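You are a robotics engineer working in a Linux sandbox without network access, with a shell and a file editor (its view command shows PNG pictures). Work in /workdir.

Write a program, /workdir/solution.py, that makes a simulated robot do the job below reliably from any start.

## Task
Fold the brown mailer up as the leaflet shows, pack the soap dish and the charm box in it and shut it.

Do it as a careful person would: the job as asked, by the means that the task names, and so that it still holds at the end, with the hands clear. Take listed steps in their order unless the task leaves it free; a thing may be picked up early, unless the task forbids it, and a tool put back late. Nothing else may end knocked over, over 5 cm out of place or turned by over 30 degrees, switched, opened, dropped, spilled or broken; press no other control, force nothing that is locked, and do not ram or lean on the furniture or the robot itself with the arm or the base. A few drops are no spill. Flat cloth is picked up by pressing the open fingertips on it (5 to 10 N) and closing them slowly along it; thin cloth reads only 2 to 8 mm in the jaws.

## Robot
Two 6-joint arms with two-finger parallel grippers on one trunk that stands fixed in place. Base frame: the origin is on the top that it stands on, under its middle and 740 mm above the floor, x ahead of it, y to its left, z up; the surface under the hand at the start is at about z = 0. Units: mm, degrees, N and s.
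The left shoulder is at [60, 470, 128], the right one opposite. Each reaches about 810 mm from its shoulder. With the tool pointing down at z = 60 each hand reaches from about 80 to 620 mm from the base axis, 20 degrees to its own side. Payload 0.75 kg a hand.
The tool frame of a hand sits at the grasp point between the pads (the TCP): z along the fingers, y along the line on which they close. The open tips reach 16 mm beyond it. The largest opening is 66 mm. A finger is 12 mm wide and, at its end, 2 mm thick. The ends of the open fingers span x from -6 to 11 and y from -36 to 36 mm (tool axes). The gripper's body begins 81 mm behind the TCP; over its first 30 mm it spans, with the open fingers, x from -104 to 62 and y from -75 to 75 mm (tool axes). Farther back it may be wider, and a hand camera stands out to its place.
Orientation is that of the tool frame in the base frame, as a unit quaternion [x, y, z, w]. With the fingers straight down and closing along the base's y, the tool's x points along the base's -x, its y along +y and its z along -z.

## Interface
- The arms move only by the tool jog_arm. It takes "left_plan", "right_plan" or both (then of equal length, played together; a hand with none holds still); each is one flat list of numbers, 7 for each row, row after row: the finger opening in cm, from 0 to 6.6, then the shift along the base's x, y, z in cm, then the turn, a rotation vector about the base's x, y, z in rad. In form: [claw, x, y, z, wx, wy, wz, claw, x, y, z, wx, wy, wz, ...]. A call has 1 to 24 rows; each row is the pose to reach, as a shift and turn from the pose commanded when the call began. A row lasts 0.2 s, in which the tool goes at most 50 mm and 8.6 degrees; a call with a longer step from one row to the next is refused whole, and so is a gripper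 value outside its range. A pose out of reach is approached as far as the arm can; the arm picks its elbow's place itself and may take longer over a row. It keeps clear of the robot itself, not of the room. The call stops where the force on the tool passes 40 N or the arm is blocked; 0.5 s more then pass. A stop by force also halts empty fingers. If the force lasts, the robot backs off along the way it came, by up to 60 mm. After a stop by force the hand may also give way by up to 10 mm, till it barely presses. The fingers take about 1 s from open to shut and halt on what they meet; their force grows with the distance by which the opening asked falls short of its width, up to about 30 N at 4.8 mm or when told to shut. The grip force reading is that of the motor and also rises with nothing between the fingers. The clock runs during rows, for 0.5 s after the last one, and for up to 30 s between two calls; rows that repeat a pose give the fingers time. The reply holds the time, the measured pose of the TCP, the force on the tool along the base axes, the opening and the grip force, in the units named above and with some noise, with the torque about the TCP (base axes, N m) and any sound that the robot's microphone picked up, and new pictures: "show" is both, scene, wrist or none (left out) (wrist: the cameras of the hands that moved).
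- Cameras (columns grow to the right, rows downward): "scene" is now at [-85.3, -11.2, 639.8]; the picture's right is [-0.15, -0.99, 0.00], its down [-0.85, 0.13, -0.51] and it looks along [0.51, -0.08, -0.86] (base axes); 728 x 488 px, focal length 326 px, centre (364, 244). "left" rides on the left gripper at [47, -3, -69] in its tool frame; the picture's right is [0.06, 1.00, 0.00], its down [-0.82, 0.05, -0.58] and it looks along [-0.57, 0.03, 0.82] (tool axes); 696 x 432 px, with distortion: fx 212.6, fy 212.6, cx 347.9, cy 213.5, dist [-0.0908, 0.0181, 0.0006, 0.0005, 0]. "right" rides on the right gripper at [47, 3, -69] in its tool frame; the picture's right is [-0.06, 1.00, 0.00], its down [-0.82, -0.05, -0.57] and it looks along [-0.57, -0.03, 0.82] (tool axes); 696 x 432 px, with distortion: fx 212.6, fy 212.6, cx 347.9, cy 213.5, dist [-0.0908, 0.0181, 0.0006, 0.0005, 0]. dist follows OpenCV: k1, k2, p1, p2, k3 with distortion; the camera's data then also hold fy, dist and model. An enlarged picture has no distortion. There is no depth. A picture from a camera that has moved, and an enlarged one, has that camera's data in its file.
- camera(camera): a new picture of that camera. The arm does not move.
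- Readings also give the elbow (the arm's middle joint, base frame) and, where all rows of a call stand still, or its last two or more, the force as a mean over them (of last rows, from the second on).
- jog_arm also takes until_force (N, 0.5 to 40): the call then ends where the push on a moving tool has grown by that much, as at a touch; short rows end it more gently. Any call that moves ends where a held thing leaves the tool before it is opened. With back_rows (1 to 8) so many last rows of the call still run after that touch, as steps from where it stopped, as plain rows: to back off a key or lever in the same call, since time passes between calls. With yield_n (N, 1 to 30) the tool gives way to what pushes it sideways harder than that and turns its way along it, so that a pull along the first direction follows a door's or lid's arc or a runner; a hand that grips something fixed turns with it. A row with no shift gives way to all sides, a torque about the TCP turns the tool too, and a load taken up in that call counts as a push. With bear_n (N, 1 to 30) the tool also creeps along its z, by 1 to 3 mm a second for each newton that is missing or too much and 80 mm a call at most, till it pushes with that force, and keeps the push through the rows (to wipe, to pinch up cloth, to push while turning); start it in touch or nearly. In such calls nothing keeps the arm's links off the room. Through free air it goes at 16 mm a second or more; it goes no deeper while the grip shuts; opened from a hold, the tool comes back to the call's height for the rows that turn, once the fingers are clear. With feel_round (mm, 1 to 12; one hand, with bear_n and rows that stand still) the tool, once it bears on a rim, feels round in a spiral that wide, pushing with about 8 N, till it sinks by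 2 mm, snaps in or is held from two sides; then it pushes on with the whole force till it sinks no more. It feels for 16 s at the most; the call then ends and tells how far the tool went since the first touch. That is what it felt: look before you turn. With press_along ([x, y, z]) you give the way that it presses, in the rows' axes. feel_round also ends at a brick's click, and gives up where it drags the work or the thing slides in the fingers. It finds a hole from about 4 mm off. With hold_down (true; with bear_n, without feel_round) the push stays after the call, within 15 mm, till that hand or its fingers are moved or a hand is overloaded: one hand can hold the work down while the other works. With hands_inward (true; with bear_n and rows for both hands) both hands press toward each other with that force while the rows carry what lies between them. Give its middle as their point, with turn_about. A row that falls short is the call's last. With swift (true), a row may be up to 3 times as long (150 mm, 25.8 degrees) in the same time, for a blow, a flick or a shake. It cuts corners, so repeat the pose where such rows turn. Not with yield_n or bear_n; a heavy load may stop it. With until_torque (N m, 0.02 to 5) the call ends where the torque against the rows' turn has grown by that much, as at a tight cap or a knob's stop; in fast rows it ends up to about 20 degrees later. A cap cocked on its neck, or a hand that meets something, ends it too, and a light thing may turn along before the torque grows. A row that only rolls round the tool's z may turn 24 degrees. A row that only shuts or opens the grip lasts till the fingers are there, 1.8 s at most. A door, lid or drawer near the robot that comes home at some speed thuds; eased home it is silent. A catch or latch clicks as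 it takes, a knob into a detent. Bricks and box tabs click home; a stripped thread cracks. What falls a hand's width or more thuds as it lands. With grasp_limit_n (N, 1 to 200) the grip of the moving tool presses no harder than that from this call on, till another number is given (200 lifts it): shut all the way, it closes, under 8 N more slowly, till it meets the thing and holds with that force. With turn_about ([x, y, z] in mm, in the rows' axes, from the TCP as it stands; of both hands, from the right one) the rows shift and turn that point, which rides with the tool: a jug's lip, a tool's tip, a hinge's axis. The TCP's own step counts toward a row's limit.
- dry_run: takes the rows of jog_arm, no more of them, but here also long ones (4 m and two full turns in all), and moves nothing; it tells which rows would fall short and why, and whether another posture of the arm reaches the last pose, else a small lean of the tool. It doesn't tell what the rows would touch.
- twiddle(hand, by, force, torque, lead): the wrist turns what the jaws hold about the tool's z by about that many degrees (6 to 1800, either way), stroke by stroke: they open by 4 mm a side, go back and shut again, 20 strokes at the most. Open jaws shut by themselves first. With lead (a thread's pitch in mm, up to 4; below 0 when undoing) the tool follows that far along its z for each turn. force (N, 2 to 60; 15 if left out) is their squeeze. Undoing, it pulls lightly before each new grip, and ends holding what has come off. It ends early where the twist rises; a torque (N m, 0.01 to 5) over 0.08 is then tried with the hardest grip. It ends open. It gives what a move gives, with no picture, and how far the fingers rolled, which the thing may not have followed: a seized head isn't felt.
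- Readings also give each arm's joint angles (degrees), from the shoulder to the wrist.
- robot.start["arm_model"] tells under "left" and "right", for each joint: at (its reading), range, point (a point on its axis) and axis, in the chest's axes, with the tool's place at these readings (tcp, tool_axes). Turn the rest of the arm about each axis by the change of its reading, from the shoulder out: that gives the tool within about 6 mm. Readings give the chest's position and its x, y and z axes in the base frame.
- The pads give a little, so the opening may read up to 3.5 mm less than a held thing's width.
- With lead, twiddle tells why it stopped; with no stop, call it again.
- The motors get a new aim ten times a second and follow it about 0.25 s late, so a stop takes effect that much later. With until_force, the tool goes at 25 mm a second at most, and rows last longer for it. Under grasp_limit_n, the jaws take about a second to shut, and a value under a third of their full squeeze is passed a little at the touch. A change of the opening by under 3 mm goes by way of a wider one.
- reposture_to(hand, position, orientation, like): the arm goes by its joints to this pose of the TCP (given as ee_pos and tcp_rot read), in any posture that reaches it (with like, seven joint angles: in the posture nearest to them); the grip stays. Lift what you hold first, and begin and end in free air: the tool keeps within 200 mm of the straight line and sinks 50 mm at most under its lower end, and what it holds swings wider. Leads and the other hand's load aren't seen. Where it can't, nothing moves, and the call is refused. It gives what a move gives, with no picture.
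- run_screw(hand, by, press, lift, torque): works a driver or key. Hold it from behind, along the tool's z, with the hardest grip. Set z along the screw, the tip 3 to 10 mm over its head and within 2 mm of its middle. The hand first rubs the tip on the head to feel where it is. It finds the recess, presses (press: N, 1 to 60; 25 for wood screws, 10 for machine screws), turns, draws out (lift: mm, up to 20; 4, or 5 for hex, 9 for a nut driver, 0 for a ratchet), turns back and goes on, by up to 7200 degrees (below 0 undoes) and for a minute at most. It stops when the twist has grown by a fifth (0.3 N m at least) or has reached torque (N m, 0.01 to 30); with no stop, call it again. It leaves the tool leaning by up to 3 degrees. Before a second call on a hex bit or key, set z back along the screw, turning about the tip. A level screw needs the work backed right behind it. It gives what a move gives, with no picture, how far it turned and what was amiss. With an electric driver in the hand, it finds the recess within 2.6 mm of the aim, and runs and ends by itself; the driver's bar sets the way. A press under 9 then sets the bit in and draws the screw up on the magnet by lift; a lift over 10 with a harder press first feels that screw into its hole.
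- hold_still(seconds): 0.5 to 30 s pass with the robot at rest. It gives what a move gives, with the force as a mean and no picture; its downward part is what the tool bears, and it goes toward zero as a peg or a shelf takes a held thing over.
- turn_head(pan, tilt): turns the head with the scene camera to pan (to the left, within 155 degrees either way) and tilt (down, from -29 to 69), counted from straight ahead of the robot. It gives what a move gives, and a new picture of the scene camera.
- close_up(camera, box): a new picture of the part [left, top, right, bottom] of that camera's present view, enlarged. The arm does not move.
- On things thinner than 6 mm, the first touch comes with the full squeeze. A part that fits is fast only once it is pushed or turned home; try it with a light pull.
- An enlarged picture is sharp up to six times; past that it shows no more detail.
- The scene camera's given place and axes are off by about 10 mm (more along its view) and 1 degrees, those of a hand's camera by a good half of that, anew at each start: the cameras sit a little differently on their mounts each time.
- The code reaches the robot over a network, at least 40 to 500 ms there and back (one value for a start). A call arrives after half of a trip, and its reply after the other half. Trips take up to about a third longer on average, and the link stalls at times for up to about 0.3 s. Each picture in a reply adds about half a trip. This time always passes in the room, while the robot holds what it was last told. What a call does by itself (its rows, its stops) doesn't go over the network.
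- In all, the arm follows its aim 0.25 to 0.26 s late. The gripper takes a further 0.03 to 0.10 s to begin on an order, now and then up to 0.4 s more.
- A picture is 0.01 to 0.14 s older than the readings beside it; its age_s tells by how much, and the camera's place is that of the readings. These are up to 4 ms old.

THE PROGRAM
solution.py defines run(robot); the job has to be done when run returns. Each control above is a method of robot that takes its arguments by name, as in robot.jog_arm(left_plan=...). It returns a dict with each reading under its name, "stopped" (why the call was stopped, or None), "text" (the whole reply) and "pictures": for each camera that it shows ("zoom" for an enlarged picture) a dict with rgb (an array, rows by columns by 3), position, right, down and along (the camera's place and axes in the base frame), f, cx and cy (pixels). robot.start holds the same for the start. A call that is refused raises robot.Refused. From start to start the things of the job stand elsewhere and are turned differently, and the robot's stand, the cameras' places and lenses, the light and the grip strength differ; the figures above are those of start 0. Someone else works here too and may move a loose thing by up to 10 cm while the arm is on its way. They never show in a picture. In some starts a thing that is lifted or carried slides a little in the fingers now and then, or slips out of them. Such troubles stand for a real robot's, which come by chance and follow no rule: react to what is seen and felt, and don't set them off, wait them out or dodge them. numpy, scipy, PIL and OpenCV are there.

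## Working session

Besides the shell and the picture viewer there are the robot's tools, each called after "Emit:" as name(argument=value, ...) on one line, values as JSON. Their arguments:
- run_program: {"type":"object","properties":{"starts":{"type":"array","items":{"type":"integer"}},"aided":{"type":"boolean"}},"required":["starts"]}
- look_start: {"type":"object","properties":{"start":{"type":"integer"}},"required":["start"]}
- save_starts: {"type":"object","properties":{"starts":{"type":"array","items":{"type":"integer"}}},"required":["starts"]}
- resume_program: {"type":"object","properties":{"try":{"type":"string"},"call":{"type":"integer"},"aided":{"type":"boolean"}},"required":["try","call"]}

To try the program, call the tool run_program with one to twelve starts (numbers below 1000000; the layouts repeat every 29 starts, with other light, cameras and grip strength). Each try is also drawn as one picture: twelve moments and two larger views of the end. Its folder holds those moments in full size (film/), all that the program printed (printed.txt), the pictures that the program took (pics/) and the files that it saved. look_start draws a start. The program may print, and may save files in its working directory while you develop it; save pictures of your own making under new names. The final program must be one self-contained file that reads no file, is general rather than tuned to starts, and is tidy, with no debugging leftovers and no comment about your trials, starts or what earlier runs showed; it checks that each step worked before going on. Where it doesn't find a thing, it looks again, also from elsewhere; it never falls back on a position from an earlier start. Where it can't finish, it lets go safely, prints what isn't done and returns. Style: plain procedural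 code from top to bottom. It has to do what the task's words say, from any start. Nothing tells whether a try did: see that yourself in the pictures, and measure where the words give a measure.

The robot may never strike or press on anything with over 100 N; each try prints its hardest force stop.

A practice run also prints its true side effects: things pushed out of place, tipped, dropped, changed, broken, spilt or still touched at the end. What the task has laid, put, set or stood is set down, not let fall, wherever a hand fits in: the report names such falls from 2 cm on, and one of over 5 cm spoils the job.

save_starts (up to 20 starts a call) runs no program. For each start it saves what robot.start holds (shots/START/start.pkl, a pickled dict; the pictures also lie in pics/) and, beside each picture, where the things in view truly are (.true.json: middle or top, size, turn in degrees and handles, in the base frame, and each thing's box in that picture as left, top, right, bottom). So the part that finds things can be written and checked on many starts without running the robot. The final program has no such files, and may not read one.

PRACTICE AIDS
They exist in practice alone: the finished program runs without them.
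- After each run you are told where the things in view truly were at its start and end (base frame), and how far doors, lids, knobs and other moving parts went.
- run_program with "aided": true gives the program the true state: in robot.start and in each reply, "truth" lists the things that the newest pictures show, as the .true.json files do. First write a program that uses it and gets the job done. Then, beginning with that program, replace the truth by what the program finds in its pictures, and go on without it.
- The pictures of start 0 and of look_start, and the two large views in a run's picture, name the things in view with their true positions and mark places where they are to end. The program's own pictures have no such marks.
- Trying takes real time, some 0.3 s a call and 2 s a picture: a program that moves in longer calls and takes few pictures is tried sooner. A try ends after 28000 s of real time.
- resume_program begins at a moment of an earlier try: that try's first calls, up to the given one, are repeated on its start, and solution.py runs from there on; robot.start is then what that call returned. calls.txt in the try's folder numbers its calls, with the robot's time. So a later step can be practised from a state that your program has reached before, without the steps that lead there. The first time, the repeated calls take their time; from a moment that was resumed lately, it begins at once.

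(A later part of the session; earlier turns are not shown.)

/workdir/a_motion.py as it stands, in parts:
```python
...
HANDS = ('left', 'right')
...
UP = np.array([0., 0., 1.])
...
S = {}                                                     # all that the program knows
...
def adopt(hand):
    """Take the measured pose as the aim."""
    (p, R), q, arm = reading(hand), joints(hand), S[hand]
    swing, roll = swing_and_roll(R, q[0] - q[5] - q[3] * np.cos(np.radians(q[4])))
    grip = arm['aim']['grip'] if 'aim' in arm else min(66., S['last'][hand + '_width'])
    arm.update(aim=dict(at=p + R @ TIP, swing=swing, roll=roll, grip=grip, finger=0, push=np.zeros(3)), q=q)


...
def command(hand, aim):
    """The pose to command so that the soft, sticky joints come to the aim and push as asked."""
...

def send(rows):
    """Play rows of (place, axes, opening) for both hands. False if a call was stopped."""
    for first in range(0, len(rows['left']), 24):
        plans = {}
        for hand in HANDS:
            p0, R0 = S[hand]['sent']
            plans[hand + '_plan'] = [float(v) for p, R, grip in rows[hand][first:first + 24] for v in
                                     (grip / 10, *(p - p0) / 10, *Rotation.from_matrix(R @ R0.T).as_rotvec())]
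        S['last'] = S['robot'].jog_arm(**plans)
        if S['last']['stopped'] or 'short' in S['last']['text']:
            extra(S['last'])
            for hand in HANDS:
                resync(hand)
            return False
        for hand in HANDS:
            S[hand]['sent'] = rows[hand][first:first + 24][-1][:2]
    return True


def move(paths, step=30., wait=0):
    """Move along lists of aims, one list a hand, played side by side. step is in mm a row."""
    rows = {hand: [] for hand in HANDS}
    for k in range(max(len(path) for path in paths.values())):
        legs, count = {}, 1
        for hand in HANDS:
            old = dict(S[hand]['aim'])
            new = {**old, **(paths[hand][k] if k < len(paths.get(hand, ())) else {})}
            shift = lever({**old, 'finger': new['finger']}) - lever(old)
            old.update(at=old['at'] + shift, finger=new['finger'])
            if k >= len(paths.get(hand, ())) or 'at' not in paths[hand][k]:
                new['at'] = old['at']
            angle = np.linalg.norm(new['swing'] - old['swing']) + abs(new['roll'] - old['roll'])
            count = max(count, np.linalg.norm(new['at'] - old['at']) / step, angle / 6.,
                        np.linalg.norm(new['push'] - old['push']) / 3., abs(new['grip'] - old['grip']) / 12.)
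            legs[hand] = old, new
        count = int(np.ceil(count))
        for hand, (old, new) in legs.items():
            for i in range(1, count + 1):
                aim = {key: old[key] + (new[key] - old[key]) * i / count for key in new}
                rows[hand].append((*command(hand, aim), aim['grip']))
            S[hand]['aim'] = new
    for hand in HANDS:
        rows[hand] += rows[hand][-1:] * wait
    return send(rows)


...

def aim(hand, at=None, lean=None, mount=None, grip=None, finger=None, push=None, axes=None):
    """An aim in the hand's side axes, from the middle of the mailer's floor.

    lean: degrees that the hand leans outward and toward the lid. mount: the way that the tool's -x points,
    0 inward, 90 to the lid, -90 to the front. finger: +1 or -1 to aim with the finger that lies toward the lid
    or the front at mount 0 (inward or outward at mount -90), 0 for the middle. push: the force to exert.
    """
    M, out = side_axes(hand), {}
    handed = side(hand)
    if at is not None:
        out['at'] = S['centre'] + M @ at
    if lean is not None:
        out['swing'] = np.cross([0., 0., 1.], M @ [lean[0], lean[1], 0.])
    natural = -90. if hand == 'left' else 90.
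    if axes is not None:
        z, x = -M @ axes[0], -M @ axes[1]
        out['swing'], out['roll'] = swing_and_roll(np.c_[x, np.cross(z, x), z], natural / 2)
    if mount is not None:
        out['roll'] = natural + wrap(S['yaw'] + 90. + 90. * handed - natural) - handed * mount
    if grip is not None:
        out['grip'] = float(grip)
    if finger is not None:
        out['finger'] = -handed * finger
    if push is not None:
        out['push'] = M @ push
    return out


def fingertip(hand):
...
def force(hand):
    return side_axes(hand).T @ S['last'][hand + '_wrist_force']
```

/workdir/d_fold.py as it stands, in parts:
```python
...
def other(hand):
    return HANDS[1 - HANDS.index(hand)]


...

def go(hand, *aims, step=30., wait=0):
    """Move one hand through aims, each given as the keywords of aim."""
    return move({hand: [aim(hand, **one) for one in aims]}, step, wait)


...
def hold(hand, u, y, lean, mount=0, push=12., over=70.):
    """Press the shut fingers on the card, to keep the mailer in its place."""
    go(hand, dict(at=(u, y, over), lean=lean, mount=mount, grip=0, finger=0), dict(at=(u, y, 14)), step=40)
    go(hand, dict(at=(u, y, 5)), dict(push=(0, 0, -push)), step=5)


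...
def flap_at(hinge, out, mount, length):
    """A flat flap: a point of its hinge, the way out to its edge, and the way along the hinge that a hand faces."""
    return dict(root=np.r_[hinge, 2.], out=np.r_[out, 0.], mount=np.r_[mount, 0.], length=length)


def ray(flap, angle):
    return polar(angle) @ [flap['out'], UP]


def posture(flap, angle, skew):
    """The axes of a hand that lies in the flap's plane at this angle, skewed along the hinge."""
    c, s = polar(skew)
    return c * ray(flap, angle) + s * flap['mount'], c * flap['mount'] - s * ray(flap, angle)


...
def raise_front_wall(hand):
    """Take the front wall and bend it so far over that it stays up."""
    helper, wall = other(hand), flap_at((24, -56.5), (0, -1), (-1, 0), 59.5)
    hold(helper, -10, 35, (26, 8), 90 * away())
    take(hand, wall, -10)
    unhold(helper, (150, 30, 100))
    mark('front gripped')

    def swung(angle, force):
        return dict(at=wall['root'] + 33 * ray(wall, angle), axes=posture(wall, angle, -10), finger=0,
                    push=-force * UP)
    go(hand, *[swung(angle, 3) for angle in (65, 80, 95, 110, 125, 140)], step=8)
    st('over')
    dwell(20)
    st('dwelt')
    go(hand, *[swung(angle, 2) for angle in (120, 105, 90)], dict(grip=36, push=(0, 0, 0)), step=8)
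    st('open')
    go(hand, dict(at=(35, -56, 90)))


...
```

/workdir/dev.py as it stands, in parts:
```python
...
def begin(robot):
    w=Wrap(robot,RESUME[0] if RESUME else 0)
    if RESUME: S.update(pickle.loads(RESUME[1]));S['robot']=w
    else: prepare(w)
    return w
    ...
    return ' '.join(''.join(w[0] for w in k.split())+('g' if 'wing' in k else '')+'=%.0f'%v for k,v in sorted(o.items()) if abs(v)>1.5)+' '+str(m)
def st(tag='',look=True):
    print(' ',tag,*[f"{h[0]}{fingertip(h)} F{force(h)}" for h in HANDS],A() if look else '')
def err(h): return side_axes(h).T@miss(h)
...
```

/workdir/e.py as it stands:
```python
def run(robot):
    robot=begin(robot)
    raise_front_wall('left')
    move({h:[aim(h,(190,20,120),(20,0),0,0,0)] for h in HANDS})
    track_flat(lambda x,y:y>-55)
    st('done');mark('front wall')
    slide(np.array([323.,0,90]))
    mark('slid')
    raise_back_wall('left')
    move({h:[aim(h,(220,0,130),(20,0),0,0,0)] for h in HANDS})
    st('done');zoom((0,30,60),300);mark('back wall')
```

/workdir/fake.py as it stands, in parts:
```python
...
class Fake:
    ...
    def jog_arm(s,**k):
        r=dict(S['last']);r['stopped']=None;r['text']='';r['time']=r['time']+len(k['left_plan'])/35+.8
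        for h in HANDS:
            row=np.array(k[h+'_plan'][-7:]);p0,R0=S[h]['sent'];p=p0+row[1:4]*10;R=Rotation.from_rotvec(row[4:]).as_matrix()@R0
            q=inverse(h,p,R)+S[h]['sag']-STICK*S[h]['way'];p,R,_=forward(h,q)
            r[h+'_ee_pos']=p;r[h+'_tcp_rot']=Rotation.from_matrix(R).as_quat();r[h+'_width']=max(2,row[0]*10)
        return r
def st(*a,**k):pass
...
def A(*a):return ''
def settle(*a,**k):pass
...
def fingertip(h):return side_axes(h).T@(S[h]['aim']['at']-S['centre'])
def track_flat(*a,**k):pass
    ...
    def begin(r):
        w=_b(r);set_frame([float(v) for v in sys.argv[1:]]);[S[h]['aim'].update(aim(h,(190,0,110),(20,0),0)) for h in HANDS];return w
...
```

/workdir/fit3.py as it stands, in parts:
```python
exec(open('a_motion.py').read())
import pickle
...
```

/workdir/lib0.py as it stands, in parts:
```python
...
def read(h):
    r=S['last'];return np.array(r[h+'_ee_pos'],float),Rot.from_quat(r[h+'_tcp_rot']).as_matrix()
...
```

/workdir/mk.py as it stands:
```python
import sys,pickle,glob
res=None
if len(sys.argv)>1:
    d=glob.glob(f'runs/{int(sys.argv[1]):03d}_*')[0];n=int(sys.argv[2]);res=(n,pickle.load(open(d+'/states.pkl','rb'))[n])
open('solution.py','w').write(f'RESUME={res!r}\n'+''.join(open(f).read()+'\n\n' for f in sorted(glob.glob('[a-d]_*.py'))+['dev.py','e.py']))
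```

Emit:
resume_program(try="046_start16", call=28, aided=true)

```text
start 16: the program crashed; ended at 82 s after 25 calls; force stops 0; side effects: mailer is still touched; picture: runs/047_start16/film.png
truly, at the start (base frame, mm): brown mailer middle [215.0, -18.0, 2.0], turned 88.0 degrees; soap dish middle [146.0, 312.0, 9.0], turned -58.0 degrees; brown mailer inside top [211.0, -18.0, 3.0], turned 88.0 degrees; charm box middle [223.0, -353.0, 9.0], turned 34.0 degrees; brown mailer right front ear middle [303.0, 89.0, 2.0], turned to -0.0 degrees (shut 90.0, open 0.0); brown mailer right outer wall middle [219.0, 100.0, 2.0], turned to -0.0 degrees (shut 90.0, open 0.0); brown mailer right wall top middle [219.0, 132.0, 2.0], turned to 0.0 degrees (shut 90.0, open 0.0); brown mailer right inner wall middle [220.0, 165.0, 2.0], turned to 0.0 degrees (shut 90.0, open 0.0); brown mailer front wall middle [301.0, -21.0, 2.0], turned to 0.0 degrees (shut 90.0, open 0.0); brown mailer left front ear middle [296.0, -131.0, 2.0], turned to -0.0 degrees (shut 90.0, open 0.0); brown mailer right back ear middle [134.0, 94.0, 2.0], turned to 0.0 degrees (shut 90.0, open 0.0); brown mailer left wall top middle [211.0, -169.0, 2.0], turned to 0.0 degrees (shut 90.0, open 0.0); brown mailer left outer wall middle [212.0, -136.0, 2.0], turned to -0.0 degrees (shut 90.0, open 0.0); brown mailer left inner wall middle [210.0, -201.0, 2.0], turned to 0.0 degrees (shut 90.0, open 0.0); brown mailer back wall middle [129.0, -16.0, 2.0], turned to -0.0 degrees (shut 90.0, open 0.0); brown mailer left back ear middle [127.0, -126.0, 2.0], turned to 0.0 degrees (shut 90.0, open 0.0)
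truly, at the end (base frame, mm): brown mailer middle [224.0, 1.0, 2.0], turned 92.0 degrees; soap dish middle [146.0, 312.0, 9.0], turned -58.0 degrees; brown mailer inside top [220.0, 1.0, 3.0], turned 92.0 degrees; charm box middle [223.0, -353.0, 9.0], turned 34.0 degrees; brown mailer back wall middle [137.0, -2.0, 2.0], turned to 0.0 degrees (shut 90.0, open 0.0); brown mailer front wall middle [309.0, 4.0, 2.0], turned to -0.0 degrees (shut 90.0, open 0.0); brown mailer right front ear middle [304.0, 114.0, 2.0], turned to 0.0 degrees (shut 90.0, open 0.0); brown mailer right back ear middle [135.0, 107.0, 2.0], turned to 0.2 degrees (shut 90.0, open 0.0); brown mailer left back ear middle [143.0, -112.0, 2.0], turned to 0.2 degrees (shut 90.0, open 0.0); brown mailer right outer wall middle [219.0, 119.0, 2.0], turned to 0.2 degrees (shut 90.0, open 0.0); brown mailer left outer wall middle [228.0, -117.0, 2.0], turned to 0.2 degrees (shut 90.0, open 0.0); brown mailer lid middle [53.0, -5.0, 2.0], turned to 0.1 degrees (shut 90.0, open 0.0); brown mailer left front ear middle [312.0, -106.0, 2.0], turned to 0.3 degrees (shut 90.0, open 0.0); brown mailer right wall top middle [218.0, 152.0, 2.0], turned to 0.2 degrees (shut 90.0, open 0.0); brown mailer left wall top middle [229.0, -150.0, 2.0], turned to 0.5 degrees (shut 90.0, open 0.0); brown mailer right lid wing middle [49.0, 93.0, 2.0], turned to 0.0 degrees (shut 90.0, open 0.0)
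truly, parts that move: brown mailer right front ear turns from 90 (shut) to 0 (open) degrees: -0 at the start, -0 to -0 on the way, 0 at the end; brown mailer right outer wall turns from 90 (shut) to 0 (open) degrees: -0 at the start, -0 to 0.7 on the way, 0.2 at the end; brown mailer right wall top turns from 90 (shut) to 0 (open) degrees: 0 at the start, 0 to 0.3 on the way, 0.2 at the end; brown mailer right inner wall turns from 90 (shut) to 0 (open) degrees: 0 at the start, 0 to 0 on the way, -0 at the end; brown mailer front wall turns from 90 (shut) to 0 (open) degrees: 0 at the start, 0 to 12.5 on the way, -0 at the end; brown mailer left front ear turns from 90 (shut) to 0 (open) degrees: -0 at the start, -0 to 0.3 on the way, 0.3 at the end; brown mailer right back ear turns from 90 (shut) to 0 (open) degrees: 0 at the start, 0 to 0.2 on the way, 0.2 at the end; brown mailer left wall top turns from 90 (shut) to 0 (open) degrees: 0 at the start, 0 to 0.6 on the way, 0.5 at the end
  edge l[  25.5 -116.     0.8] F[-1.  -9.   2.8] r[-7.8 37.2  2.6] F[-1.5 -0.7 15.9]  [(229, -1, 2, 90.0, 0)]
  arc l[  31.7 -107.3   27.8] F[ -2.6 -11.4  -1.7] r[-8.4 41.5  3.7] F[ 0.9  2.3 22.1] bw=5 fw=12 [(224, 1, 6, 92.0, 5)]
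   held False -3.2757028924313616
  edge l[  23.7 -109.9    0.7] F[-1.9 -7.2  1. ] r[-8.2 42.2  2.4] F[-2.   0.2 18.6]  [(224, 1, 2, 92.0, 0)]
  arc l[ 17.7 -74.9  24.9] F[-2.9 -2.  -1.3] r[-8.3 42.6  2.4] F[-1.2  1.5 18.1]  [(224, 1, 2, 92.0, 0)]
   held False -27.632528613422632
  edge l[  22.7 -109.5    0.9] F[-2.5 -9.5  1.5] r[-8.3 42.6  2.3] F[-1.2  0.1 18.1]  [(224, 1, 2, 92.0, 0)]
  arc l[ 17.8 -76.1  27.2] F[-2.9 -0.9 -0.6] r[-8.2 42.6  2.3] F[-1.2  0.9 18.4]  [(224, 1, 2, 92.0, 0)]
   held False -22.228697470817526
Traceback (most recent call last):
  File "solution.py", line 785, in run
    raise_front_wall('left')
    ~~~~~~~~~~~~~~~~^^^^^^^^
  File "solution.py", line 686, in raise_front_wall
    take(hand, wall, -10)
    ~~~~^^^^^^^^^^^^^^^^^
  File "solution.py", line 669, in take
    pry(hand, flap, skew)
    ~~~^^^^^^^^^^^^^^^^^^
  File "solution.py", line 663, in pry
    raise Trouble('a flap could not be lifted from the table')
<run_path>.Trouble: a flap could not be lifted from the table
```

```bash
cd /workdir; sed -i 's/hold(helper, -10, 35, (26, 8), 90 \* away())/hold(helper, 0, -15, (18, 24))/' d_fold.py; python3 mk.py 46 28; python3 fake.py
```

```text
   held True 2.842170943040401e-14
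mark ('front gripped',) 67
mark ('front wall',) 78
mark ('slid',) 86
   held True 0.0
mark ('gripped',) 119
mark ('back wall',) 148
time 148.0
```

Emit:
resume_program(try="046_start16", call=28, aided=true)

```text
start 16: the program crashed; ended at 82 s after 27 calls; force stops 0; side effects: mailer is still touched; picture: runs/048_start16/film.png
truly, at the start (base frame, mm): brown mailer middle [215.0, -18.0, 2.0], turned 88.0 degrees; soap dish middle [146.0, 312.0, 9.0], turned -58.0 degrees; brown mailer inside top [211.0, -18.0, 3.0], turned 88.0 degrees; charm box middle [223.0, -353.0, 9.0], turned 34.0 degrees; brown mailer right front ear middle [303.0, 89.0, 2.0], turned to -0.0 degrees (shut 90.0, open 0.0); brown mailer right outer wall middle [219.0, 100.0, 2.0], turned to -0.0 degrees (shut 90.0, open 0.0); brown mailer right wall top middle [219.0, 132.0, 2.0], turned to 0.0 degrees (shut 90.0, open 0.0); brown mailer right inner wall middle [220.0, 165.0, 2.0], turned to 0.0 degrees (shut 90.0, open 0.0); brown mailer front wall middle [301.0, -21.0, 2.0], turned to 0.0 degrees (shut 90.0, open 0.0); brown mailer left front ear middle [296.0, -131.0, 2.0], turned to -0.0 degrees (shut 90.0, open 0.0); brown mailer right back ear middle [134.0, 94.0, 2.0], turned to 0.0 degrees (shut 90.0, open 0.0); brown mailer left wall top middle [211.0, -169.0, 2.0], turned to 0.0 degrees (shut 90.0, open 0.0); brown mailer left outer wall middle [212.0, -136.0, 2.0], turned to -0.0 degrees (shut 90.0, open 0.0); brown mailer left inner wall middle [210.0, -201.0, 2.0], turned to 0.0 degrees (shut 90.0, open 0.0); brown mailer back wall middle [129.0, -16.0, 2.0], turned to -0.0 degrees (shut 90.0, open 0.0); brown mailer left back ear middle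 [127.0, -126.0, 2.0], turned to 0.0 degrees (shut 90.0, open 0.0)
truly, at the end (base frame, mm): brown mailer middle [225.0, -1.0, 2.0], turned 91.0 degrees; soap dish middle [146.0, 312.0, 9.0], turned -58.0 degrees; brown mailer inside top [221.0, -1.0, 3.0], turned 91.0 degrees; charm box middle [223.0, -353.0, 9.0], turned 34.0 degrees; brown mailer front wall middle [311.0, 2.0, 2.0], turned to 0.0 degrees (shut 90.0, open 0.0); brown mailer back wall middle [139.0, -3.0, 2.0], turned to 0.0 degrees (shut 90.0, open 0.0); brown mailer right front ear middle [307.0, 111.0, 2.0], turned to 0.2 degrees (shut 90.0, open 0.0); brown mailer left outer wall middle [228.0, -118.0, 2.0], turned to 0.5 degrees (shut 90.0, open 0.0); brown mailer right outer wall middle [222.0, 117.0, 2.0], turned to 0.1 degrees (shut 90.0, open 0.0); brown mailer left front ear middle [313.0, -108.0, 2.0], turned to 0.3 degrees (shut 90.0, open 0.0); brown mailer left back ear middle [143.0, -112.0, 2.0], turned to 0.3 degrees (shut 90.0, open 0.0); brown mailer right back ear middle [138.0, 107.0, 2.0], turned to 0.1 degrees (shut 90.0, open 0.0); brown mailer left wall top middle [229.0, -151.0, 2.0], turned to 0.5 degrees (shut 90.0, open 0.0); brown mailer right wall top middle [222.0, 150.0, 2.0], turned to 0.2 degrees (shut 90.0, open 0.0); brown mailer lid middle [55.0, -5.0, 2.0], turned to -0.0 degrees (shut 90.0, open 0.0); brown mailer left inner wall middle [230.0, -184.0, 3.0], turned to -0.0 degrees (shut 90.0, open 0.0)
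truly, parts that move: brown mailer right front ear turns from 90 (shut) to 0 (open) degrees: -0 at the start, -0 to 0.2 on the way, 0.2 at the end; brown mailer right outer wall turns from 90 (shut) to 0 (open) degrees: -0 at the start, -0 to 0.1 on the way, 0.1 at the end; brown mailer right wall top turns from 90 (shut) to 0 (open) degrees: 0 at the start, 0 to 0.3 on the way, 0.2 at the end; brown mailer right inner wall turns from 90 (shut) to 0 (open) degrees: 0 at the start, 0 to 0 on the way, -0 at the end; brown mailer front wall turns from 90 (shut) to 0 (open) degrees: 0 at the start, 0 to 0.1 on the way, 0 at the end; brown mailer left front ear turns from 90 (shut) to 0 (open) degrees: -0 at the start, -0 to 0.3 on the way, 0.3 at the end; brown mailer right back ear turns from 90 (shut) to 0 (open) degrees: 0 at the start, 0 to 0.1 on the way, 0.1 at the end; brown mailer left wall top turns from 90 (shut) to 0 (open) degrees: 0 at the start, 0 to 0.6 on the way, 0.5 at the end
  edge l[  24.9 -116.5    0.8] F[-0.9 -9.1  3. ] r[ -0.  -14.7   4. ] F[-3.  -2.  16.8]  [(230, 0, 2, 90.0, 0)]
  arc l[ 17.2 -78.3  27.7] F[-3.1 -1.8 -1.1] r[ -0.2 -12.6   3.7] F[-0.5 -0.4 18.5]  [(227, -1, 2, 91.0, 0)]
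   held False -26.75721432884891
  edge l[  22.9 -113.9    0.9] F[-1.9 -9.5  3.4] r[ -0.1 -12.6   3.6] F[-1.9 -0.2 18.6]  [(227, -1, 2, 91.0, 0)]
  arc l[ 16.8 -76.1  27.8] F[-2.5 -2.3 -1. ] r[ -0.2 -11.8   3.6] F[-0.9 -0.2 18.4]  [(227, -1, 2, 91.0, 0)]
   held False -25.7886947540142
  edge l[  25.7 -112.7    0.9] F[-1.2 -8.8  4.4] r[ -0.2 -11.8   3.5] F[-1.6 -0.4 17.3]  [(227, -1, 2, 91.0, 0)]
  arc l[ 19.5 -78.   26. ] F[-2.8 -2.  -0.9] r[ -0.4 -10.8   3.9] F[-0.3  0.7 18.9]  [(225, -1, 2, 91.0, 0)]
   held False -24.24664077419005
Traceback (most recent call last):
  File "solution.py", line 785, in run
    raise_front_wall('left')
    ~~~~~~~~~~~~~~~~^^^^^^^^
  File "solution.py", line 686, in raise_front_wall
    take(hand, wall, -10)
    ~~~~^^^^^^^^^^^^^^^^^
  File "solution.py", line 669, in take
    pry(hand, flap, skew)
    ~~~^^^^^^^^^^^^^^^^^^
  File "solution.py", line 663, in pry
    raise Trouble('a flap could not be lifted from the table')
<run_path>.Trouble: a flap could not be lifted from the table
```

```bash
cd /workdir; grep -h -A2 edge runs/045_start16/printed.txt runs/044_start16/printed.txt | cut -c1-170; cat > e.py <<'E'
def pry1(hand,flap,skew,tilt,press,angle=14,step=3):
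    root, out, radius = flap['root'] - .5 * UP, flap['out'], flap['length'] + .5
    before = root + (radius + 7) * out
    go(hand, dict(at=before + 30 * UP, axes=posture(flap, tilt, skew), grip=40, finger=-np.cross(flap['mount'], out)[2]),dict(at=before + 10 * UP))
    settle(hand)
    go(hand, dict(at=before, push=-4 * UP), dict(at=root + radius * out, push=-3 * UP),dict(push=-press * out - 2 * UP), step=4)
    st(('edge',skew,tilt,press,step),False)
    radius = np.clip((fingertip(hand) - root) @ out, radius - 3, radius + 3)
    go(hand, *[dict(at=root + radius * ray(flap, a), push=.5 * ray(flap, a + 90) - press * ray(flap, a)) for a in np.linspace(0, angle, 3)[1:]], step=step)
    st('arc')
    go(hand, dict(at=root + (radius + 10) * ray(flap, angle), push=(0, 0, 0)))
def run(robot):
    robot=begin(robot)
    wall=flap_at((40, -56.5), (0, -1), (-1, 0), 59.5)
    hold('right', 0, -15, (20, 26))
    for skew,tilt,press,step in((5,82,4,3),(0,82,4,3),(-10,82,4,1),(0,72,4,3),(0,86,4,3),(-10,70,4,3)):
        pry1('left',wall,skew,tilt,press,step=step)
    st()
E
python3 mk.py 46 28; python3 fake.py
```

```text
  edge l[128.3 181.6   0.4] F[9.6 1.3 3.1] r[ 25.  151.6   4.1] F[ 1.2 -0.9 15.1]  [(325, 2, 2, 90.0, 0)]
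  arc l[119.2 181.5  29.5] F[8.8 0.1 1.3] r[ 25.1 151.6   4.1] F[ 1.5 -0.2 16.6] rlwg=36 [(325, 2, 2, 90.0, 0)]
   held True -0.8370411108074833
time 88.99999999999997
```

Emit:
resume_program(try="046_start16", call=28, aided=true)

```text
start 16: the program ran to its end; ended at 103 s after 43 calls; force stops 0; side effects: mailer is still touched; picture: runs/049_start16/film.png
truly, at the start (base frame, mm): brown mailer middle [215.0, -18.0, 2.0], turned 88.0 degrees; soap dish middle [146.0, 312.0, 9.0], turned -58.0 degrees; brown mailer inside top [211.0, -18.0, 3.0], turned 88.0 degrees; charm box middle [223.0, -353.0, 9.0], turned 34.0 degrees; brown mailer right front ear middle [303.0, 89.0, 2.0], turned to -0.0 degrees (shut 90.0, open 0.0); brown mailer right outer wall middle [219.0, 100.0, 2.0], turned to -0.0 degrees (shut 90.0, open 0.0); brown mailer right wall top middle [219.0, 132.0, 2.0], turned to 0.0 degrees (shut 90.0, open 0.0); brown mailer right inner wall middle [220.0, 165.0, 2.0], turned to 0.0 degrees (shut 90.0, open 0.0); brown mailer front wall middle [301.0, -21.0, 2.0], turned to 0.0 degrees (shut 90.0, open 0.0); brown mailer left front ear middle [296.0, -131.0, 2.0], turned to -0.0 degrees (shut 90.0, open 0.0); brown mailer right back ear middle [134.0, 94.0, 2.0], turned to 0.0 degrees (shut 90.0, open 0.0); brown mailer left wall top middle [211.0, -169.0, 2.0], turned to 0.0 degrees (shut 90.0, open 0.0); brown mailer left outer wall middle [212.0, -136.0, 2.0], turned to -0.0 degrees (shut 90.0, open 0.0); brown mailer left inner wall middle [210.0, -201.0, 2.0], turned to 0.0 degrees (shut 90.0, open 0.0); brown mailer back wall middle [129.0, -16.0, 2.0], turned to -0.0 degrees (shut 90.0, open 0.0);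 brown mailer left back ear middle [127.0, -126.0, 2.0], turned to 0.0 degrees (shut 90.0, open 0.0)
truly, at the end (base frame, mm): brown mailer middle [224.0, 0.0, 2.0], turned 93.0 degrees; soap dish middle [146.0, 312.0, 9.0], turned -58.0 degrees; brown mailer inside top [220.0, 0.0, 3.0], turned 93.0 degrees; charm box middle [223.0, -353.0, 9.0], turned 34.0 degrees; brown mailer front wall middle [310.0, 4.0, 2.0], turned to 0.0 degrees (shut 90.0, open 0.0); brown mailer right front ear middle [304.0, 113.0, 2.0], turned to 0.1 degrees (shut 90.0, open 0.0); brown mailer back wall middle [138.0, -4.0, 2.0], turned to 0.0 degrees (shut 90.0, open 0.0); brown mailer left outer wall middle [230.0, -118.0, 2.0], turned to 0.9 degrees (shut 90.0, open 0.0); brown mailer right outer wall middle [219.0, 118.0, 2.0], turned to 0.0 degrees (shut 90.0, open 0.0); brown mailer left front ear middle [314.0, -106.0, 2.0], turned to 0.3 degrees (shut 90.0, open 0.0); brown mailer left back ear middle [145.0, -114.0, 2.0], turned to 0.4 degrees (shut 90.0, open 0.0); brown mailer right back ear middle [135.0, 106.0, 2.0], turned to 0.1 degrees (shut 90.0, open 0.0); brown mailer right wall top middle [218.0, 150.0, 2.0], turned to 0.2 degrees (shut 90.0, open 0.0); brown mailer lid middle [54.0, -8.0, 2.0], turned to -0.0 degrees (shut 90.0, open 0.0); brown mailer left inner wall middle [233.0, -183.0, 3.0], turned to -0.0 degrees (shut 90.0, open 0.0); brown mailer right inner wall middle [216.0, 183.0, 2.0], turned to -0.0 degrees (shut 90.0, open 0.0)
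truly, parts that move: brown mailer right front ear turns from 90 (shut) to 0 (open) degrees: -0 at the start, -0 to 0.1 on the way, 0.1 at the end; brown mailer right outer wall turns from 90 (shut) to 0 (open) degrees: -0 at the start, -0 to -0 on the way, 0 at the end; brown mailer right wall top turns from 90 (shut) to 0 (open) degrees: 0 at the start, 0 to 0.3 on the way, 0.2 at the end; brown mailer right inner wall turns from 90 (shut) to 0 (open) degrees: 0 at the start, 0 to 0 on the way, -0 at the end; brown mailer front wall turns from 90 (shut) to 0 (open) degrees: 0 at the start, 0 to 7.9 on the way, 0 at the end; brown mailer left front ear turns from 90 (shut) to 0 (open) degrees: -0 at the start, -0 to 0.3 on the way, 0.3 at the end; brown mailer right back ear turns from 90 (shut) to 0 (open) degrees: 0 at the start, 0 to 0.1 on the way, 0.1 at the end; brown mailer left wall top turns from 90 (shut) to 0 (open) degrees: 0 at the start, 0 to 0.6 on the way, 0.4 at the end
  ('edge', 5, 82, 4, 3) l[  42.8 -116.6    0.3] F[-4.  -8.9  2.4] r[ -0.6 -13.3   4.3] F[-2.3 -0.3 16.3] 
  arc l[  44.3 -113.6    8.3] F[ 0.4 -6.8 -3.7] r[ -0.7 -11.6   4.2] F[-0.6  1.  19.7] fw=8 [(228, -1, 2, 91.0, 0)]
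  ('edge', 0, 82, 4, 3) l[  39.3 -113.9   -0.2] F[-3.1 -7.5 -1.1] r[ -0.7 -11.5   4.2] F[-0.2  0.  18.4] 
  arc l[ 30.4 -88.7  14. ] F[-0.5 -1.1 -0.5] r[ -0.9 -10.    4.2] F[ 0.4  0.8 18.7]  [(226, 0, 2, 92.0, 0)]
  ('edge', -10, 82, 4, 1) l[  39.3 -111.6    0.6] F[-2.1 -5.8  1.3] r[ -0.9 -10.    4.2] F[ 0.   0.9 17.8] 
  arc l[ 34.7 -88.9   9.2] F[-0.1 -0.7 -1.4] r[-0.9 -9.9  4.2] F[-0.3  1.  17.9]  [(226, 0, 2, 92.0, 0)]
  ('edge', 0, 72, 4, 3) l[  38.8 -111.9   -0.1] F[-0.8 -5.3  0. ] r[-0.9 -9.9  4.2] F[-0.5  0.7 17.6] 
  arc l[ 30.5 -86.2   9.3] F[ 0.3  0.  -1. ] r[-1.1 -9.5  4.1] F[-0.2  0.5 18.3]  [(226, 0, 2, 92.0, 0)]
  ('edge', 0, 86, 4, 3) l[  40.3 -110.9   -0.6] F[-1.4 -6.3 -0.5] r[-1.1 -9.5  4.1] F[-0.3  0.3 18.6] 
  arc l[ 30.6 -90.1  10.5] F[-2.9 -1.8 -0.5] r[-1.2 -8.4  4.2] F[-0.7  2.2 17.9]  [(225, 0, 2, 92.0, 0)]
  ('edge', -10, 70, 4, 3) l[  38.6 -109.2    0.8] F[ 0.  -4.9  0.6] r[-1.1 -8.4  4.2] F[ 0.   1.8 19.6] 
  arc l[ 33.2 -86.5   8.5] F[-2.3  0.3 -1.5] r[-1.1 -8.4  4.2] F[ 0.3  1.2 19.1]  [(224, 0, 2, 93.0, 0)]
   l[  41.4 -122.2   18.8] F[2.7 1.5 0.5] r[-1.1 -8.4  4.2] F[ 0.8  3.3 18.7]  [(224, 0, 2, 93.0, 0)]
```

```bash
cd /workdir; cat > e.py <<'E'
def fw(r=None):
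    r=r or S['robot'].camera(camera='scene')
    return [t['now'] for t in r.get('truth',[]) if t['name'].endswith('front wall')]
def pry1(hand,flap,skew,tilt,press,step=3):
    root, out, radius = flap['root'] - .5 * UP, flap['out'], flap['length'] + .5
    before = root + (radius + 7) * out
    go(hand, dict(at=before + 15 * UP, axes=posture(flap, tilt, skew), grip=40, finger=-np.cross(flap['mount'], out)[2]),dict(at=before + 10 * UP))
    track_flat();settle(hand)
    go(hand, dict(at=before, push=-4 * UP), dict(at=root + radius * out, push=-3 * UP),dict(push=-press * out - 2 * UP), step=4)
    s=f'{skew,tilt,press} {fingertip(hand)} F{force(hand)}'
    radius = np.clip((fingertip(hand) - root) @ out, radius - 3, radius + 3)
    for a in (1,3,6,12):
        go(hand, dict(at=root + radius * ray(flap, a), push=.5 * ray(flap, a + 90) - press * ray(flap, a)), step=step)
        s+=f' |{fingertip(hand)[1:]}{fw(S["last"])}'
    print(s,fw())
    go(hand, dict(at=root + (radius + 10) * ray(flap, a), push=(0, 0, 0)))
def run(robot):
    robot=begin(robot)
    wall=flap_at((30, -56.5), (0, -1), (-1, 0), 59.5)
    hold('right', 0, -15, (22, 26))
    for c in((5,82,4),(0,82,4),(-10,82,4),(5,82,2),(0,82,2),(-10,82,2),(0,90,3),(0,72,3),(8,72,3)):
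        pry1('left',wall,*c)
E
python3 mk.py 46 28
```

```text
(no output)
```

Emit:
resume_program(try="046_start16", call=28, aided=true)

```text
start 16: the program ran to its end; ended at 157 s after 101 calls; force stops 0; side effects: mailer is still touched; picture: runs/050_start16/film.png
truly, at the start (base frame, mm): brown mailer middle [215.0, -18.0, 2.0], turned 88.0 degrees; soap dish middle [146.0, 312.0, 9.0], turned -58.0 degrees; brown mailer inside top [211.0, -18.0, 3.0], turned 88.0 degrees; charm box middle [223.0, -353.0, 9.0], turned 34.0 degrees; brown mailer right front ear middle [303.0, 89.0, 2.0], turned to -0.0 degrees (shut 90.0, open 0.0); brown mailer right outer wall middle [219.0, 100.0, 2.0], turned to -0.0 degrees (shut 90.0, open 0.0); brown mailer right wall top middle [219.0, 132.0, 2.0], turned to 0.0 degrees (shut 90.0, open 0.0); brown mailer right inner wall middle [220.0, 165.0, 2.0], turned to 0.0 degrees (shut 90.0, open 0.0); brown mailer front wall middle [301.0, -21.0, 2.0], turned to 0.0 degrees (shut 90.0, open 0.0); brown mailer left front ear middle [296.0, -131.0, 2.0], turned to -0.0 degrees (shut 90.0, open 0.0); brown mailer right back ear middle [134.0, 94.0, 2.0], turned to 0.0 degrees (shut 90.0, open 0.0); brown mailer left wall top middle [211.0, -169.0, 2.0], turned to 0.0 degrees (shut 90.0, open 0.0); brown mailer left outer wall middle [212.0, -136.0, 2.0], turned to -0.0 degrees (shut 90.0, open 0.0); brown mailer left inner wall middle [210.0, -201.0, 2.0], turned to 0.0 degrees (shut 90.0, open 0.0); brown mailer back wall middle [129.0, -16.0, 2.0], turned to -0.0 degrees (shut 90.0, open 0.0); brown mailer left back ear middle [127.0, -126.0, 2.0], turned to 0.0 degrees (shut 90.0,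 open 0.0)
truly, at the end (base frame, mm): brown mailer middle [226.0, 0.0, 2.0], turned 91.0 degrees; soap dish middle [146.0, 312.0, 9.0], turned -58.0 degrees; brown mailer inside top [222.0, -1.0, 3.0], turned 91.0 degrees; charm box middle [223.0, -353.0, 9.0], turned 34.0 degrees; brown mailer front wall middle [312.0, 2.0, 2.0], turned to 0.6 degrees (shut 90.0, open 0.0); brown mailer back wall middle [140.0, -3.0, 2.0], turned to 0.0 degrees (shut 90.0, open 0.0); brown mailer right front ear middle [308.0, 111.0, 2.0], turned to 0.1 degrees (shut 90.0, open 0.0); brown mailer left outer wall middle [229.0, -118.0, 2.0], turned to 0.5 degrees (shut 90.0, open 0.0); brown mailer right outer wall middle [223.0, 117.0, 2.0], turned to 0.0 degrees (shut 90.0, open 0.0); brown mailer left front ear middle [313.0, -108.0, 2.0], turned to 0.3 degrees (shut 90.0, open 0.0); brown mailer left back ear middle [144.0, -112.0, 2.0], turned to 0.3 degrees (shut 90.0, open 0.0); brown mailer right back ear middle [139.0, 107.0, 2.0], turned to 0.1 degrees (shut 90.0, open 0.0); brown mailer left wall top middle [230.0, -151.0, 2.0], turned to 0.4 degrees (shut 90.0, open 0.0); brown mailer right wall top middle [222.0, 150.0, 2.0], turned to 0.2 degrees (shut 90.0, open 0.0); brown mailer lid middle [56.0, -5.0, 2.0], turned to -0.0 degrees (shut 90.0, open 0.0); brown mailer left inner wall middle [231.0, -184.0, 3.0], turned to -0.0 degrees (shut 90.0, open 0.0)
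truly, parts that move: brown mailer right front ear turns from 90 (shut) to 0 (open) degrees: -0 at the start, -0 to 0.1 on the way, 0.1 at the end; brown mailer right outer wall turns from 90 (shut) to 0 (open) degrees: -0 at the start, -0 to 0.1 on the way, 0 at the end; brown mailer right wall top turns from 90 (shut) to 0 (open) degrees: 0 at the start, 0 to 0.3 on the way, 0.2 at the end; brown mailer right inner wall turns from 90 (shut) to 0 (open) degrees: 0 at the start, 0 to 0 on the way, -0 at the end; brown mailer front wall turns from 90 (shut) to 0 (open) degrees: 0 at the start, 0 to 10.3 on the way, 0.6 at the end; brown mailer left front ear turns from 90 (shut) to 0 (open) degrees: -0 at the start, -0 to 0.3 on the way, 0.3 at the end; brown mailer right back ear turns from 90 (shut) to 0 (open) degrees: 0 at the start, 0 to 0.1 on the way, 0.1 at the end; brown mailer left wall top turns from 90 (shut) to 0 (open) degrees: 0 at the start, 0 to 0.6 on the way, 0.4 at the end
   track [228.7   0.8  89.6] [0.4 0.9 0.1] 635 683
(5, 82, 4) [  30.7 -115.9    0.3] F[-2.9 -9.1 -0.9] |[-114.4    0.8][0.5] |[-114.4    2.8][2.4] |[-114.     5.5][5.2] |[-94.1  13.1][0.1] [0.1]
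   track [226.8   0.5  90.3] [-1.9 -0.3  0.7] 642 694
(0, 82, 4) [  32.  -116.3   -0.1] F[-3.1 -9.3 -0.3] |[-114.8    0.9][1.0] |[-115.     2.4][2.6] |[-114.6    5.6][5.6] |[-114.2   10.3][10.2] [10.3]
   track [225.6   0.4  90.8] [-1.2 -0.1  0.5] 645 707
(-10, 82, 4) [  33.  -116.     0.7] F[-0.2 -8.3 -0.8] |[-115.6    1. ][0.2] |[-115.5    2.1][1.3] |[-115.6    4.5][3.7] |[-115.1    9.5][8.5] [8.6]
   track [225.    0.5  91.1] [-0.6  0.1  0.3] 639 686
(5, 82, 2) [  31.1 -119.2   -0.1] F[-2.2 -5.7  4. ] |[-116.7    3.8][3.4] |[-111.7    6.3][1.0] |[-111.4    8.3][1.0] |[-107.9    9.6][1.0] [1.0]
   track [225.1   0.5  91.1] [0.1 0.  0. ] 642 690
(0, 82, 2) [  32.3 -117.5   -0.3] F[-0.9 -3.5  1.2] |[-116.6    0.9][2.2] |[-116.4    3. ][4.0] |[-116.3    3.8][4.9] |[-115.7    8.6][9.4] [9.5]
   track [225.    0.5  91.2] [-0.1 -0.   0. ] 648 695
(-10, 82, 2) [  32.9 -116.4    0.9] F[-2.6 -5.5 -0.3] |[-116.4    1.3][0.4] |[-116.3    3.2][2.4] |[-107.4    6.8][0.9] |[-103.9   11.6][0.9] [0.9]
   track [225.1   0.5  91.2] [ 0.1 -0.   0. ] 647 697
(0, 90, 3) [  30.5 -116.8    2.5] F[-0.4 -5.1  4.9] |[-109.8    2.6][0.0] |[-102.4    3.3][0.0] |[-101.5    5.7][0.0] |[-99.8   8.7][0.0] [0.0]
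   track [224.9   0.5  91.2] [-0.1  0.   0. ] 655 713
(0, 72, 3) [  27.8 -116.6    0. ] F[-4.9 -5.9  0.6] |[-116.2    1.8][1.6] |[-116.     3.8][3.6] |[-98.9   9.6][0.6] |[-98.  15.][0.6] [0.6]
   track [224.8   0.6  91.3] [-0.1  0.1  0.1] 660 728
(8, 72, 3) [  29.7 -116.8    0.6] F[-2.9 -6.7  2.5] |[-116.4    3.6][3.2] |[-112.8    7.4][0.6] |[-99.6   8.9][0.6] |[-98.6  10.2][0.6] [0.6]
```

```bash
cd /workdir; python3 - <<'E'
s=open('a_motion.py').read()
s=s.replace("finger=0, push=np.zeros(3)), q=q)","finger=0, push=np.zeros(3), shut=0), q=q)")
s=s.replace("def send(rows):","def send(rows, **options):").replace("jog_arm(**plans)","jog_arm(**plans, **options)")
s=s.replace("def move(paths, step=30., wait=0):","def move(paths, step=30., wait=0, **options):").replace("    return send(rows)","    return send(rows, **options)")
s=s.replace("rows[hand].append((*command(hand, aim), aim['grip']))","rows[hand].append((*command(hand, aim), 0. if new['shut'] else aim['grip']))")
s=s.replace("push=None, axes=None):","push=None, axes=None, shut=None):").replace("        out['push'] = M @ push\n","        out['push'] = M @ push\n    if shut is not None:\n        out['shut'] = shut\n")
open('a_motion.py','w').write(s)
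s=open('d_fold.py').read()
s=s.replace("def go(hand, *aims, step=30., wait=0):","def go(hand, *aims, **options):").replace("for one in aims]}, step, wait)","for one in aims]}, **options)")
open('d_fold.py','w').write(s)
s=open('dev.py').read()
s=s.replace("S['robot']=w\n","S['robot']=w;[S[h]['aim'].setdefault('shut',0) for h in HANDS]\n")
s=s.replace("def st(tag='',look=True):","def st(tag='',look=False):").replace("""F{force(h)}" for h in HANDS],A() if look else '')""","""F{force(h).round().astype(int)}w{S['last'][h+'_width']:.0f}" for h in HANDS if fingertip(h)[0]<185 or fingertip(h)[2]<90],A(None if look else S['last']))""")
open('dev.py','w').write(s)
E
cat > e.py <<'E'
def pry1(hand,flap,tilt,squeeze,angle,push=14):
    root, out, length = flap['root'], flap['out'], flap['length']
    opening=min(66,(length+10.5)/1.03)
    foot=root+(length+2.5-1.03*opening)*out+1.5*UP
    track_flat()
    go(hand, dict(at=foot + 30 * UP, axes=posture(flap, tilt, 0), grip=opening, finger=np.cross(flap['mount'], out)[2]),dict(at=foot + 9 * UP))
    settle(hand)
    go(hand, dict(at=foot), dict(push=-push * UP), step=4)
    st(('down',tilt,squeeze))
    go(hand, dict(at=foot,shut=1,grip=opening-2.5), wait=2,grasp_limit_n=squeeze)
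    st('shut');print(S['last'][hand+'_width'],S['last'][hand+'_finger_force'])
    go(hand, dict(at=foot,axes=posture(flap,tilt+angle,0)))
    st('up')
    go(hand, dict(at=foot,shut=0,grip=66),wait=1,grasp_limit_n=200)
    go(hand, dict(at=foot+10*UP,push=(0,0,0)),dict(at=foot+70*UP),dict(axes=posture(flap,90,0)))
def run(robot):
    robot=begin(robot)
    wall=flap_at((40, -56.5), (0, -1), (-1, 0), 59.5)
    for c in((87,5,10),(86,4,10),(88,6,10),(87,5,45)):
        pry1('left',wall,*c)
    st('rest')
    go('left',dict(at=(200,0,120)))
    wall=flap_at((154.2, 0), (1,0), (0,-1), 57.3)
    for c in((87,5,10),(86,5,45)):
        pry1('right',wall,*c)
    st('rest')
E
python3 mk.py 46 28; python3 fake.py
```

```text
2 25.9
2 25.9
2 25.9
2 25.9
2 25.0
2 25.0
time 111.99999999999986
```

Emit:
resume_program(try="046_start16", call=28, aided=true)

```text
start 16: the program ran to its end; ended at 129 s after 54 calls; force stops 0; side effects: none; picture: runs/051_start16/film.png
truly, at the start (base frame, mm): brown mailer middle [215.0, -18.0, 2.0], turned 88.0 degrees; soap dish middle [146.0, 312.0, 9.0], turned -58.0 degrees; brown mailer inside top [211.0, -18.0, 3.0], turned 88.0 degrees; charm box middle [223.0, -353.0, 9.0], turned 34.0 degrees; brown mailer right front ear middle [303.0, 89.0, 2.0], turned to -0.0 degrees (shut 90.0, open 0.0); brown mailer right outer wall middle [219.0, 100.0, 2.0], turned to -0.0 degrees (shut 90.0, open 0.0); brown mailer right wall top middle [219.0, 132.0, 2.0], turned to 0.0 degrees (shut 90.0, open 0.0); brown mailer right inner wall middle [220.0, 165.0, 2.0], turned to 0.0 degrees (shut 90.0, open 0.0); brown mailer front wall middle [301.0, -21.0, 2.0], turned to 0.0 degrees (shut 90.0, open 0.0); brown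 mailer left front ear middle [296.0, -131.0, 2.0], turned to -0.0 degrees (shut 90.0, open 0.0); brown mailer right back ear middle [134.0, 94.0, 2.0], turned to 0.0 degrees (shut 90.0, open 0.0); brown mailer left wall top middle [211.0, -169.0, 2.0], turned to 0.0 degrees (shut 90.0, open 0.0); brown mailer left outer wall middle [212.0, -136.0, 2.0], turned to -0.0 degrees (shut 90.0, open 0.0); brown mailer left inner wall middle [210.0, -201.0, 2.0], turned to 0.0 degrees (shut 90.0, open 0.0); brown mailer back wall middle [129.0, -16.0, 2.0], turned to -0.0 degrees (shut 90.0, open 0.0); brown mailer left back ear middle [127.0, -126.0, 2.0], turned to 0.0 degrees (shut 90.0, open 0.0)
truly, at the end (base frame, mm): brown mailer middle [224.0, 27.0, 2.0], turned 92.0 degrees; soap dish middle [146.0, 312.0, 9.0], turned -58.0 degrees; brown mailer inside top [220.0, 27.0, 3.0], turned 92.0 degrees; charm box middle [223.0, -353.0, 9.0], turned 34.0 degrees; brown mailer left inner wall middle [231.0, -155.0, 10.0], turned to 16.8 degrees (shut 90.0, open 0.0); brown mailer left wall top middle [230.0, -124.0, 2.0], turned to -0.4 degrees (shut 90.0, open 0.0); brown mailer left outer wall middle [229.0, -91.0, 2.0], turned to 0.0 degrees (shut 90.0, open 0.0); brown mailer right inner wall middle [216.0, 210.0, 2.0], turned to -0.0 degrees (shut 90.0, open 0.0); brown mailer left front ear middle [313.0, -79.0, 2.0], turned to 0.3 degrees (shut 90.0, open 0.0); brown mailer right wall top middle [218.0, 178.0, 2.0], turned to 0.3 degrees (shut 90.0, open 0.0); brown mailer left back ear middle [144.0, -86.0, 2.0], turned to 0.3 degrees (shut 90.0, open 0.0); brown mailer right outer wall middle [219.0, 145.0, 2.0], turned to -0.0 degrees (shut 90.0, open 0.0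); brown mailer right front ear middle [304.0, 140.0, 2.0], turned to 0.1 degrees (shut 90.0, open 0.0); brown mailer right back ear middle [135.0, 133.0, 2.0], turned to 0.0 degrees (shut 90.0, open 0.0); brown mailer left lid wing middle [57.0, -79.0, 2.0], turned to 0.2 degrees (shut 90.0, open 0.0); brown mailer front wall middle [310.0, 30.0, 2.0], turned to 0.5 degrees (shut 90.0, open 0.0)
truly, parts that move: brown mailer right front ear turns from 90 (shut) to 0 (open) degrees: -0 at the start, -0 to 0.1 on the way, 0.1 at the end; brown mailer right outer wall turns from 90 (shut) to 0 (open) degrees: -0 at the start, -0 to 0.1 on the way, -0 at the end; brown mailer right wall top turns from 90 (shut) to 0 (open) degrees: 0 at the start, 0 to 0.3 on the way, 0.3 at the end; brown mailer right inner wall turns from 90 (shut) to 0 (open) degrees: 0 at the start, 0 to 0 on the way, -0 at the end; brown mailer front wall turns from 90 (shut) to 0 (open) degrees: 0 at the start, 0 to 10.8 on the way, 0.5 at the end; brown mailer left front ear turns from 90 (shut) to 0 (open) degrees: -0 at the start, -0 to 0.3 on the way, 0.3 at the end; brown mailer right back ear turns from 90 (shut) to 0 (open) degrees: 0 at the start, 0 to 0 on the way, 0 at the end; brown mailer left wall top turns from 90 (shut) to 0 (open) degrees: 0 at the start, -0.6 to 0.9 on the way, -0.4 at the end
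   track [228.3  -0.1  89.5] [ 0. -0. -0.] 817 857
  ('down', 87, 5) l[ 39.9 -51.3   2.7] F[ 3  4 17]w65  [(229, -1, 2, 90.0, 0)]
  shut l[ 40.1 -54.4   2.3] F[ 1  0 12]w62  [(231, -1, 2, 90.0, 0)]
61.6 4.5
  up l[ 40.2 -54.3   2.4] F[-4 -3  9]w61 fw=10 [(231, -1, 2, 90.0, 0)]
   track [227.    2.   89.9] [-1.3  2.2  0.3] 789 829
  ('down', 86, 4) l[ 39.4 -52.    3.7] F[ 1  3 18]w65  [(228, 1, 2, 90.0, 0)]
  shut l[ 39.4 -62.6   2.1] F[-3 -3 13]w54  [(230, 1, 2, 90.0, 0)]
53.8 2.8
  up l[ 41.1 -61.7   2.2] F[-1  0 11]w37  [(228, 2, 2, 90.0, 0)]
   track [221.1   4.8  90.9] [-5.9  2.7  1. ] 784 836
  ('down', 88, 6) l[ 42.  -51.1   2.2] F[ 0  0 17]w66  [(222, 4, 2, 91.0, 0)]
  shut l[ 42.  -50.9   2.2] F[ 0 -2 16]w64  [(222, 4, 2, 91.0, 0)]
63.8 6.2
  up l[ 42.3 -51.    2.2] F[-4 -2 11]w63 fw=11 [(222, 4, 2, 91.0, 0)]
   track [220.    6.6  91.4] [-1.1  1.9  0.6] 788 839
  ('down', 87, 5) l[ 41.7 -51.9   2.3] F[ 0  2 18]w66  [(221, 6, 2, 91.0, 0)]
  shut l[ 41.7 -53.4   2.1] F[-1  0 15]w64  [(222, 6, 2, 91.0, 0)]
63.5 3.8
  up l[ 42.5 -56.3   3.4] F[0 1 4]w34  [(225, 7, 2, 91.0, 0)]
  rest l[ 41.  -52.4  73. ] F[3 2 0]w66  [(223, 8, 2, 92.0, 0)]
   track [221.8   8.9  91.8] [1.8 2.3 0.4] 830 862
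  ('down', 87, 5) r[144.6   1.9   5.9] F[-2 -2 18]w65  [(223, 8, 2, 92.0, 0)]
  shut r[159.1   1.7   3.7] F[ 7  1 21]w50  [(223, 9, 2, 92.0, 0)]
49.6 2.9
  up r[162.9   1.7   2. ] F[2 0 7]w34  [(223, 7, 2, 92.0, 0)]
   track [222.1  20.2  91.8] [ 0.3 11.4 -0. ] 821 863
  ('down', 86, 5) r[147.2  -1.1   3.5] F[-4 -1 19]w65  [(223, 19, 2, 92.0, 0)]
  shut r[156.5  -1.2   1.9] F[ 6  0 19]w56  [(224, 18, 2, 92.0, 0)]
55.5 6.7
  up r[150.6  -3.3   2.6] F[ 9  3 20]w54 liw=43 [(224, 23, 2, 92.0, 0)]
  rest r[146.   -2.1  71.8] F[-3 -1  0]w66 liw=17 [(224, 27, 2, 92.0, 0)]
```

```bash
cd /workdir; cat > e.py <<'E'
def pry1(hand,flap,tilt,squeeze,angle,push=22):
    root, out, length = flap['root'], flap['out'], flap['length']
    opening=min(66,(length+9)/1.03);inner=np.cross(flap['mount'], out)[2]
    edge=root+length*out-2*UP
    track_flat(lambda x,y:(y>-55)&(abs(x)<140))
    go(hand, dict(at=edge+6*out + 30 * UP, axes=posture(flap, 83, 0), grip=opening, finger=-inner),dict(at=edge+6*out + 8 * UP))
    settle(hand)
    go(hand, dict(at=edge+6*out,push=-2*UP), dict(at=edge-2*out,push=-2*UP-.5*out), step=4)
    st(('edge',tilt,squeeze))
    foot=fingertip(hand)*[1,1,0]-1.03*opening*out+2.5*UP
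    go(hand, dict(at=foot,axes=posture(flap,tilt,0),finger=inner,push=-4*UP), dict(push=-push * UP), step=4)
    st('down')
    go(hand, dict(at=foot,shut=1,grip=opening-1), wait=1,grasp_limit_n=squeeze)
    st('shut')
    go(hand, dict(at=foot,axes=posture(flap,tilt+angle,0)))
    st('up')
    go(hand, dict(at=foot,shut=0,grip=66),wait=1,grasp_limit_n=200)
    go(hand, dict(at=foot+10*UP,push=(0,0,0)),dict(at=foot+70*UP),dict(axes=posture(flap,90,0)))
def run(robot):
    robot=begin(robot)
    wall=flap_at((40, -56.5), (0, -1), (-1, 0), 59.5)
    for c in((88.5,5,12),(87.5,4,12),(88.5,4,50)):
        pry1('left',wall,*c)
    st('rest')
    for h in HANDS:
      go(other(h),dict(at=(200,0,120)))
      wall=flap_at((154.2, 0), (1,0), (0,-1), 57.3)
      for c in((87.5,5,12),(88.5,5,50)):
        pry1(h,wall,*c)
    st('rest')
E
python3 mk.py 46 28; python3 fake.py
```

```text
time 145.4
```

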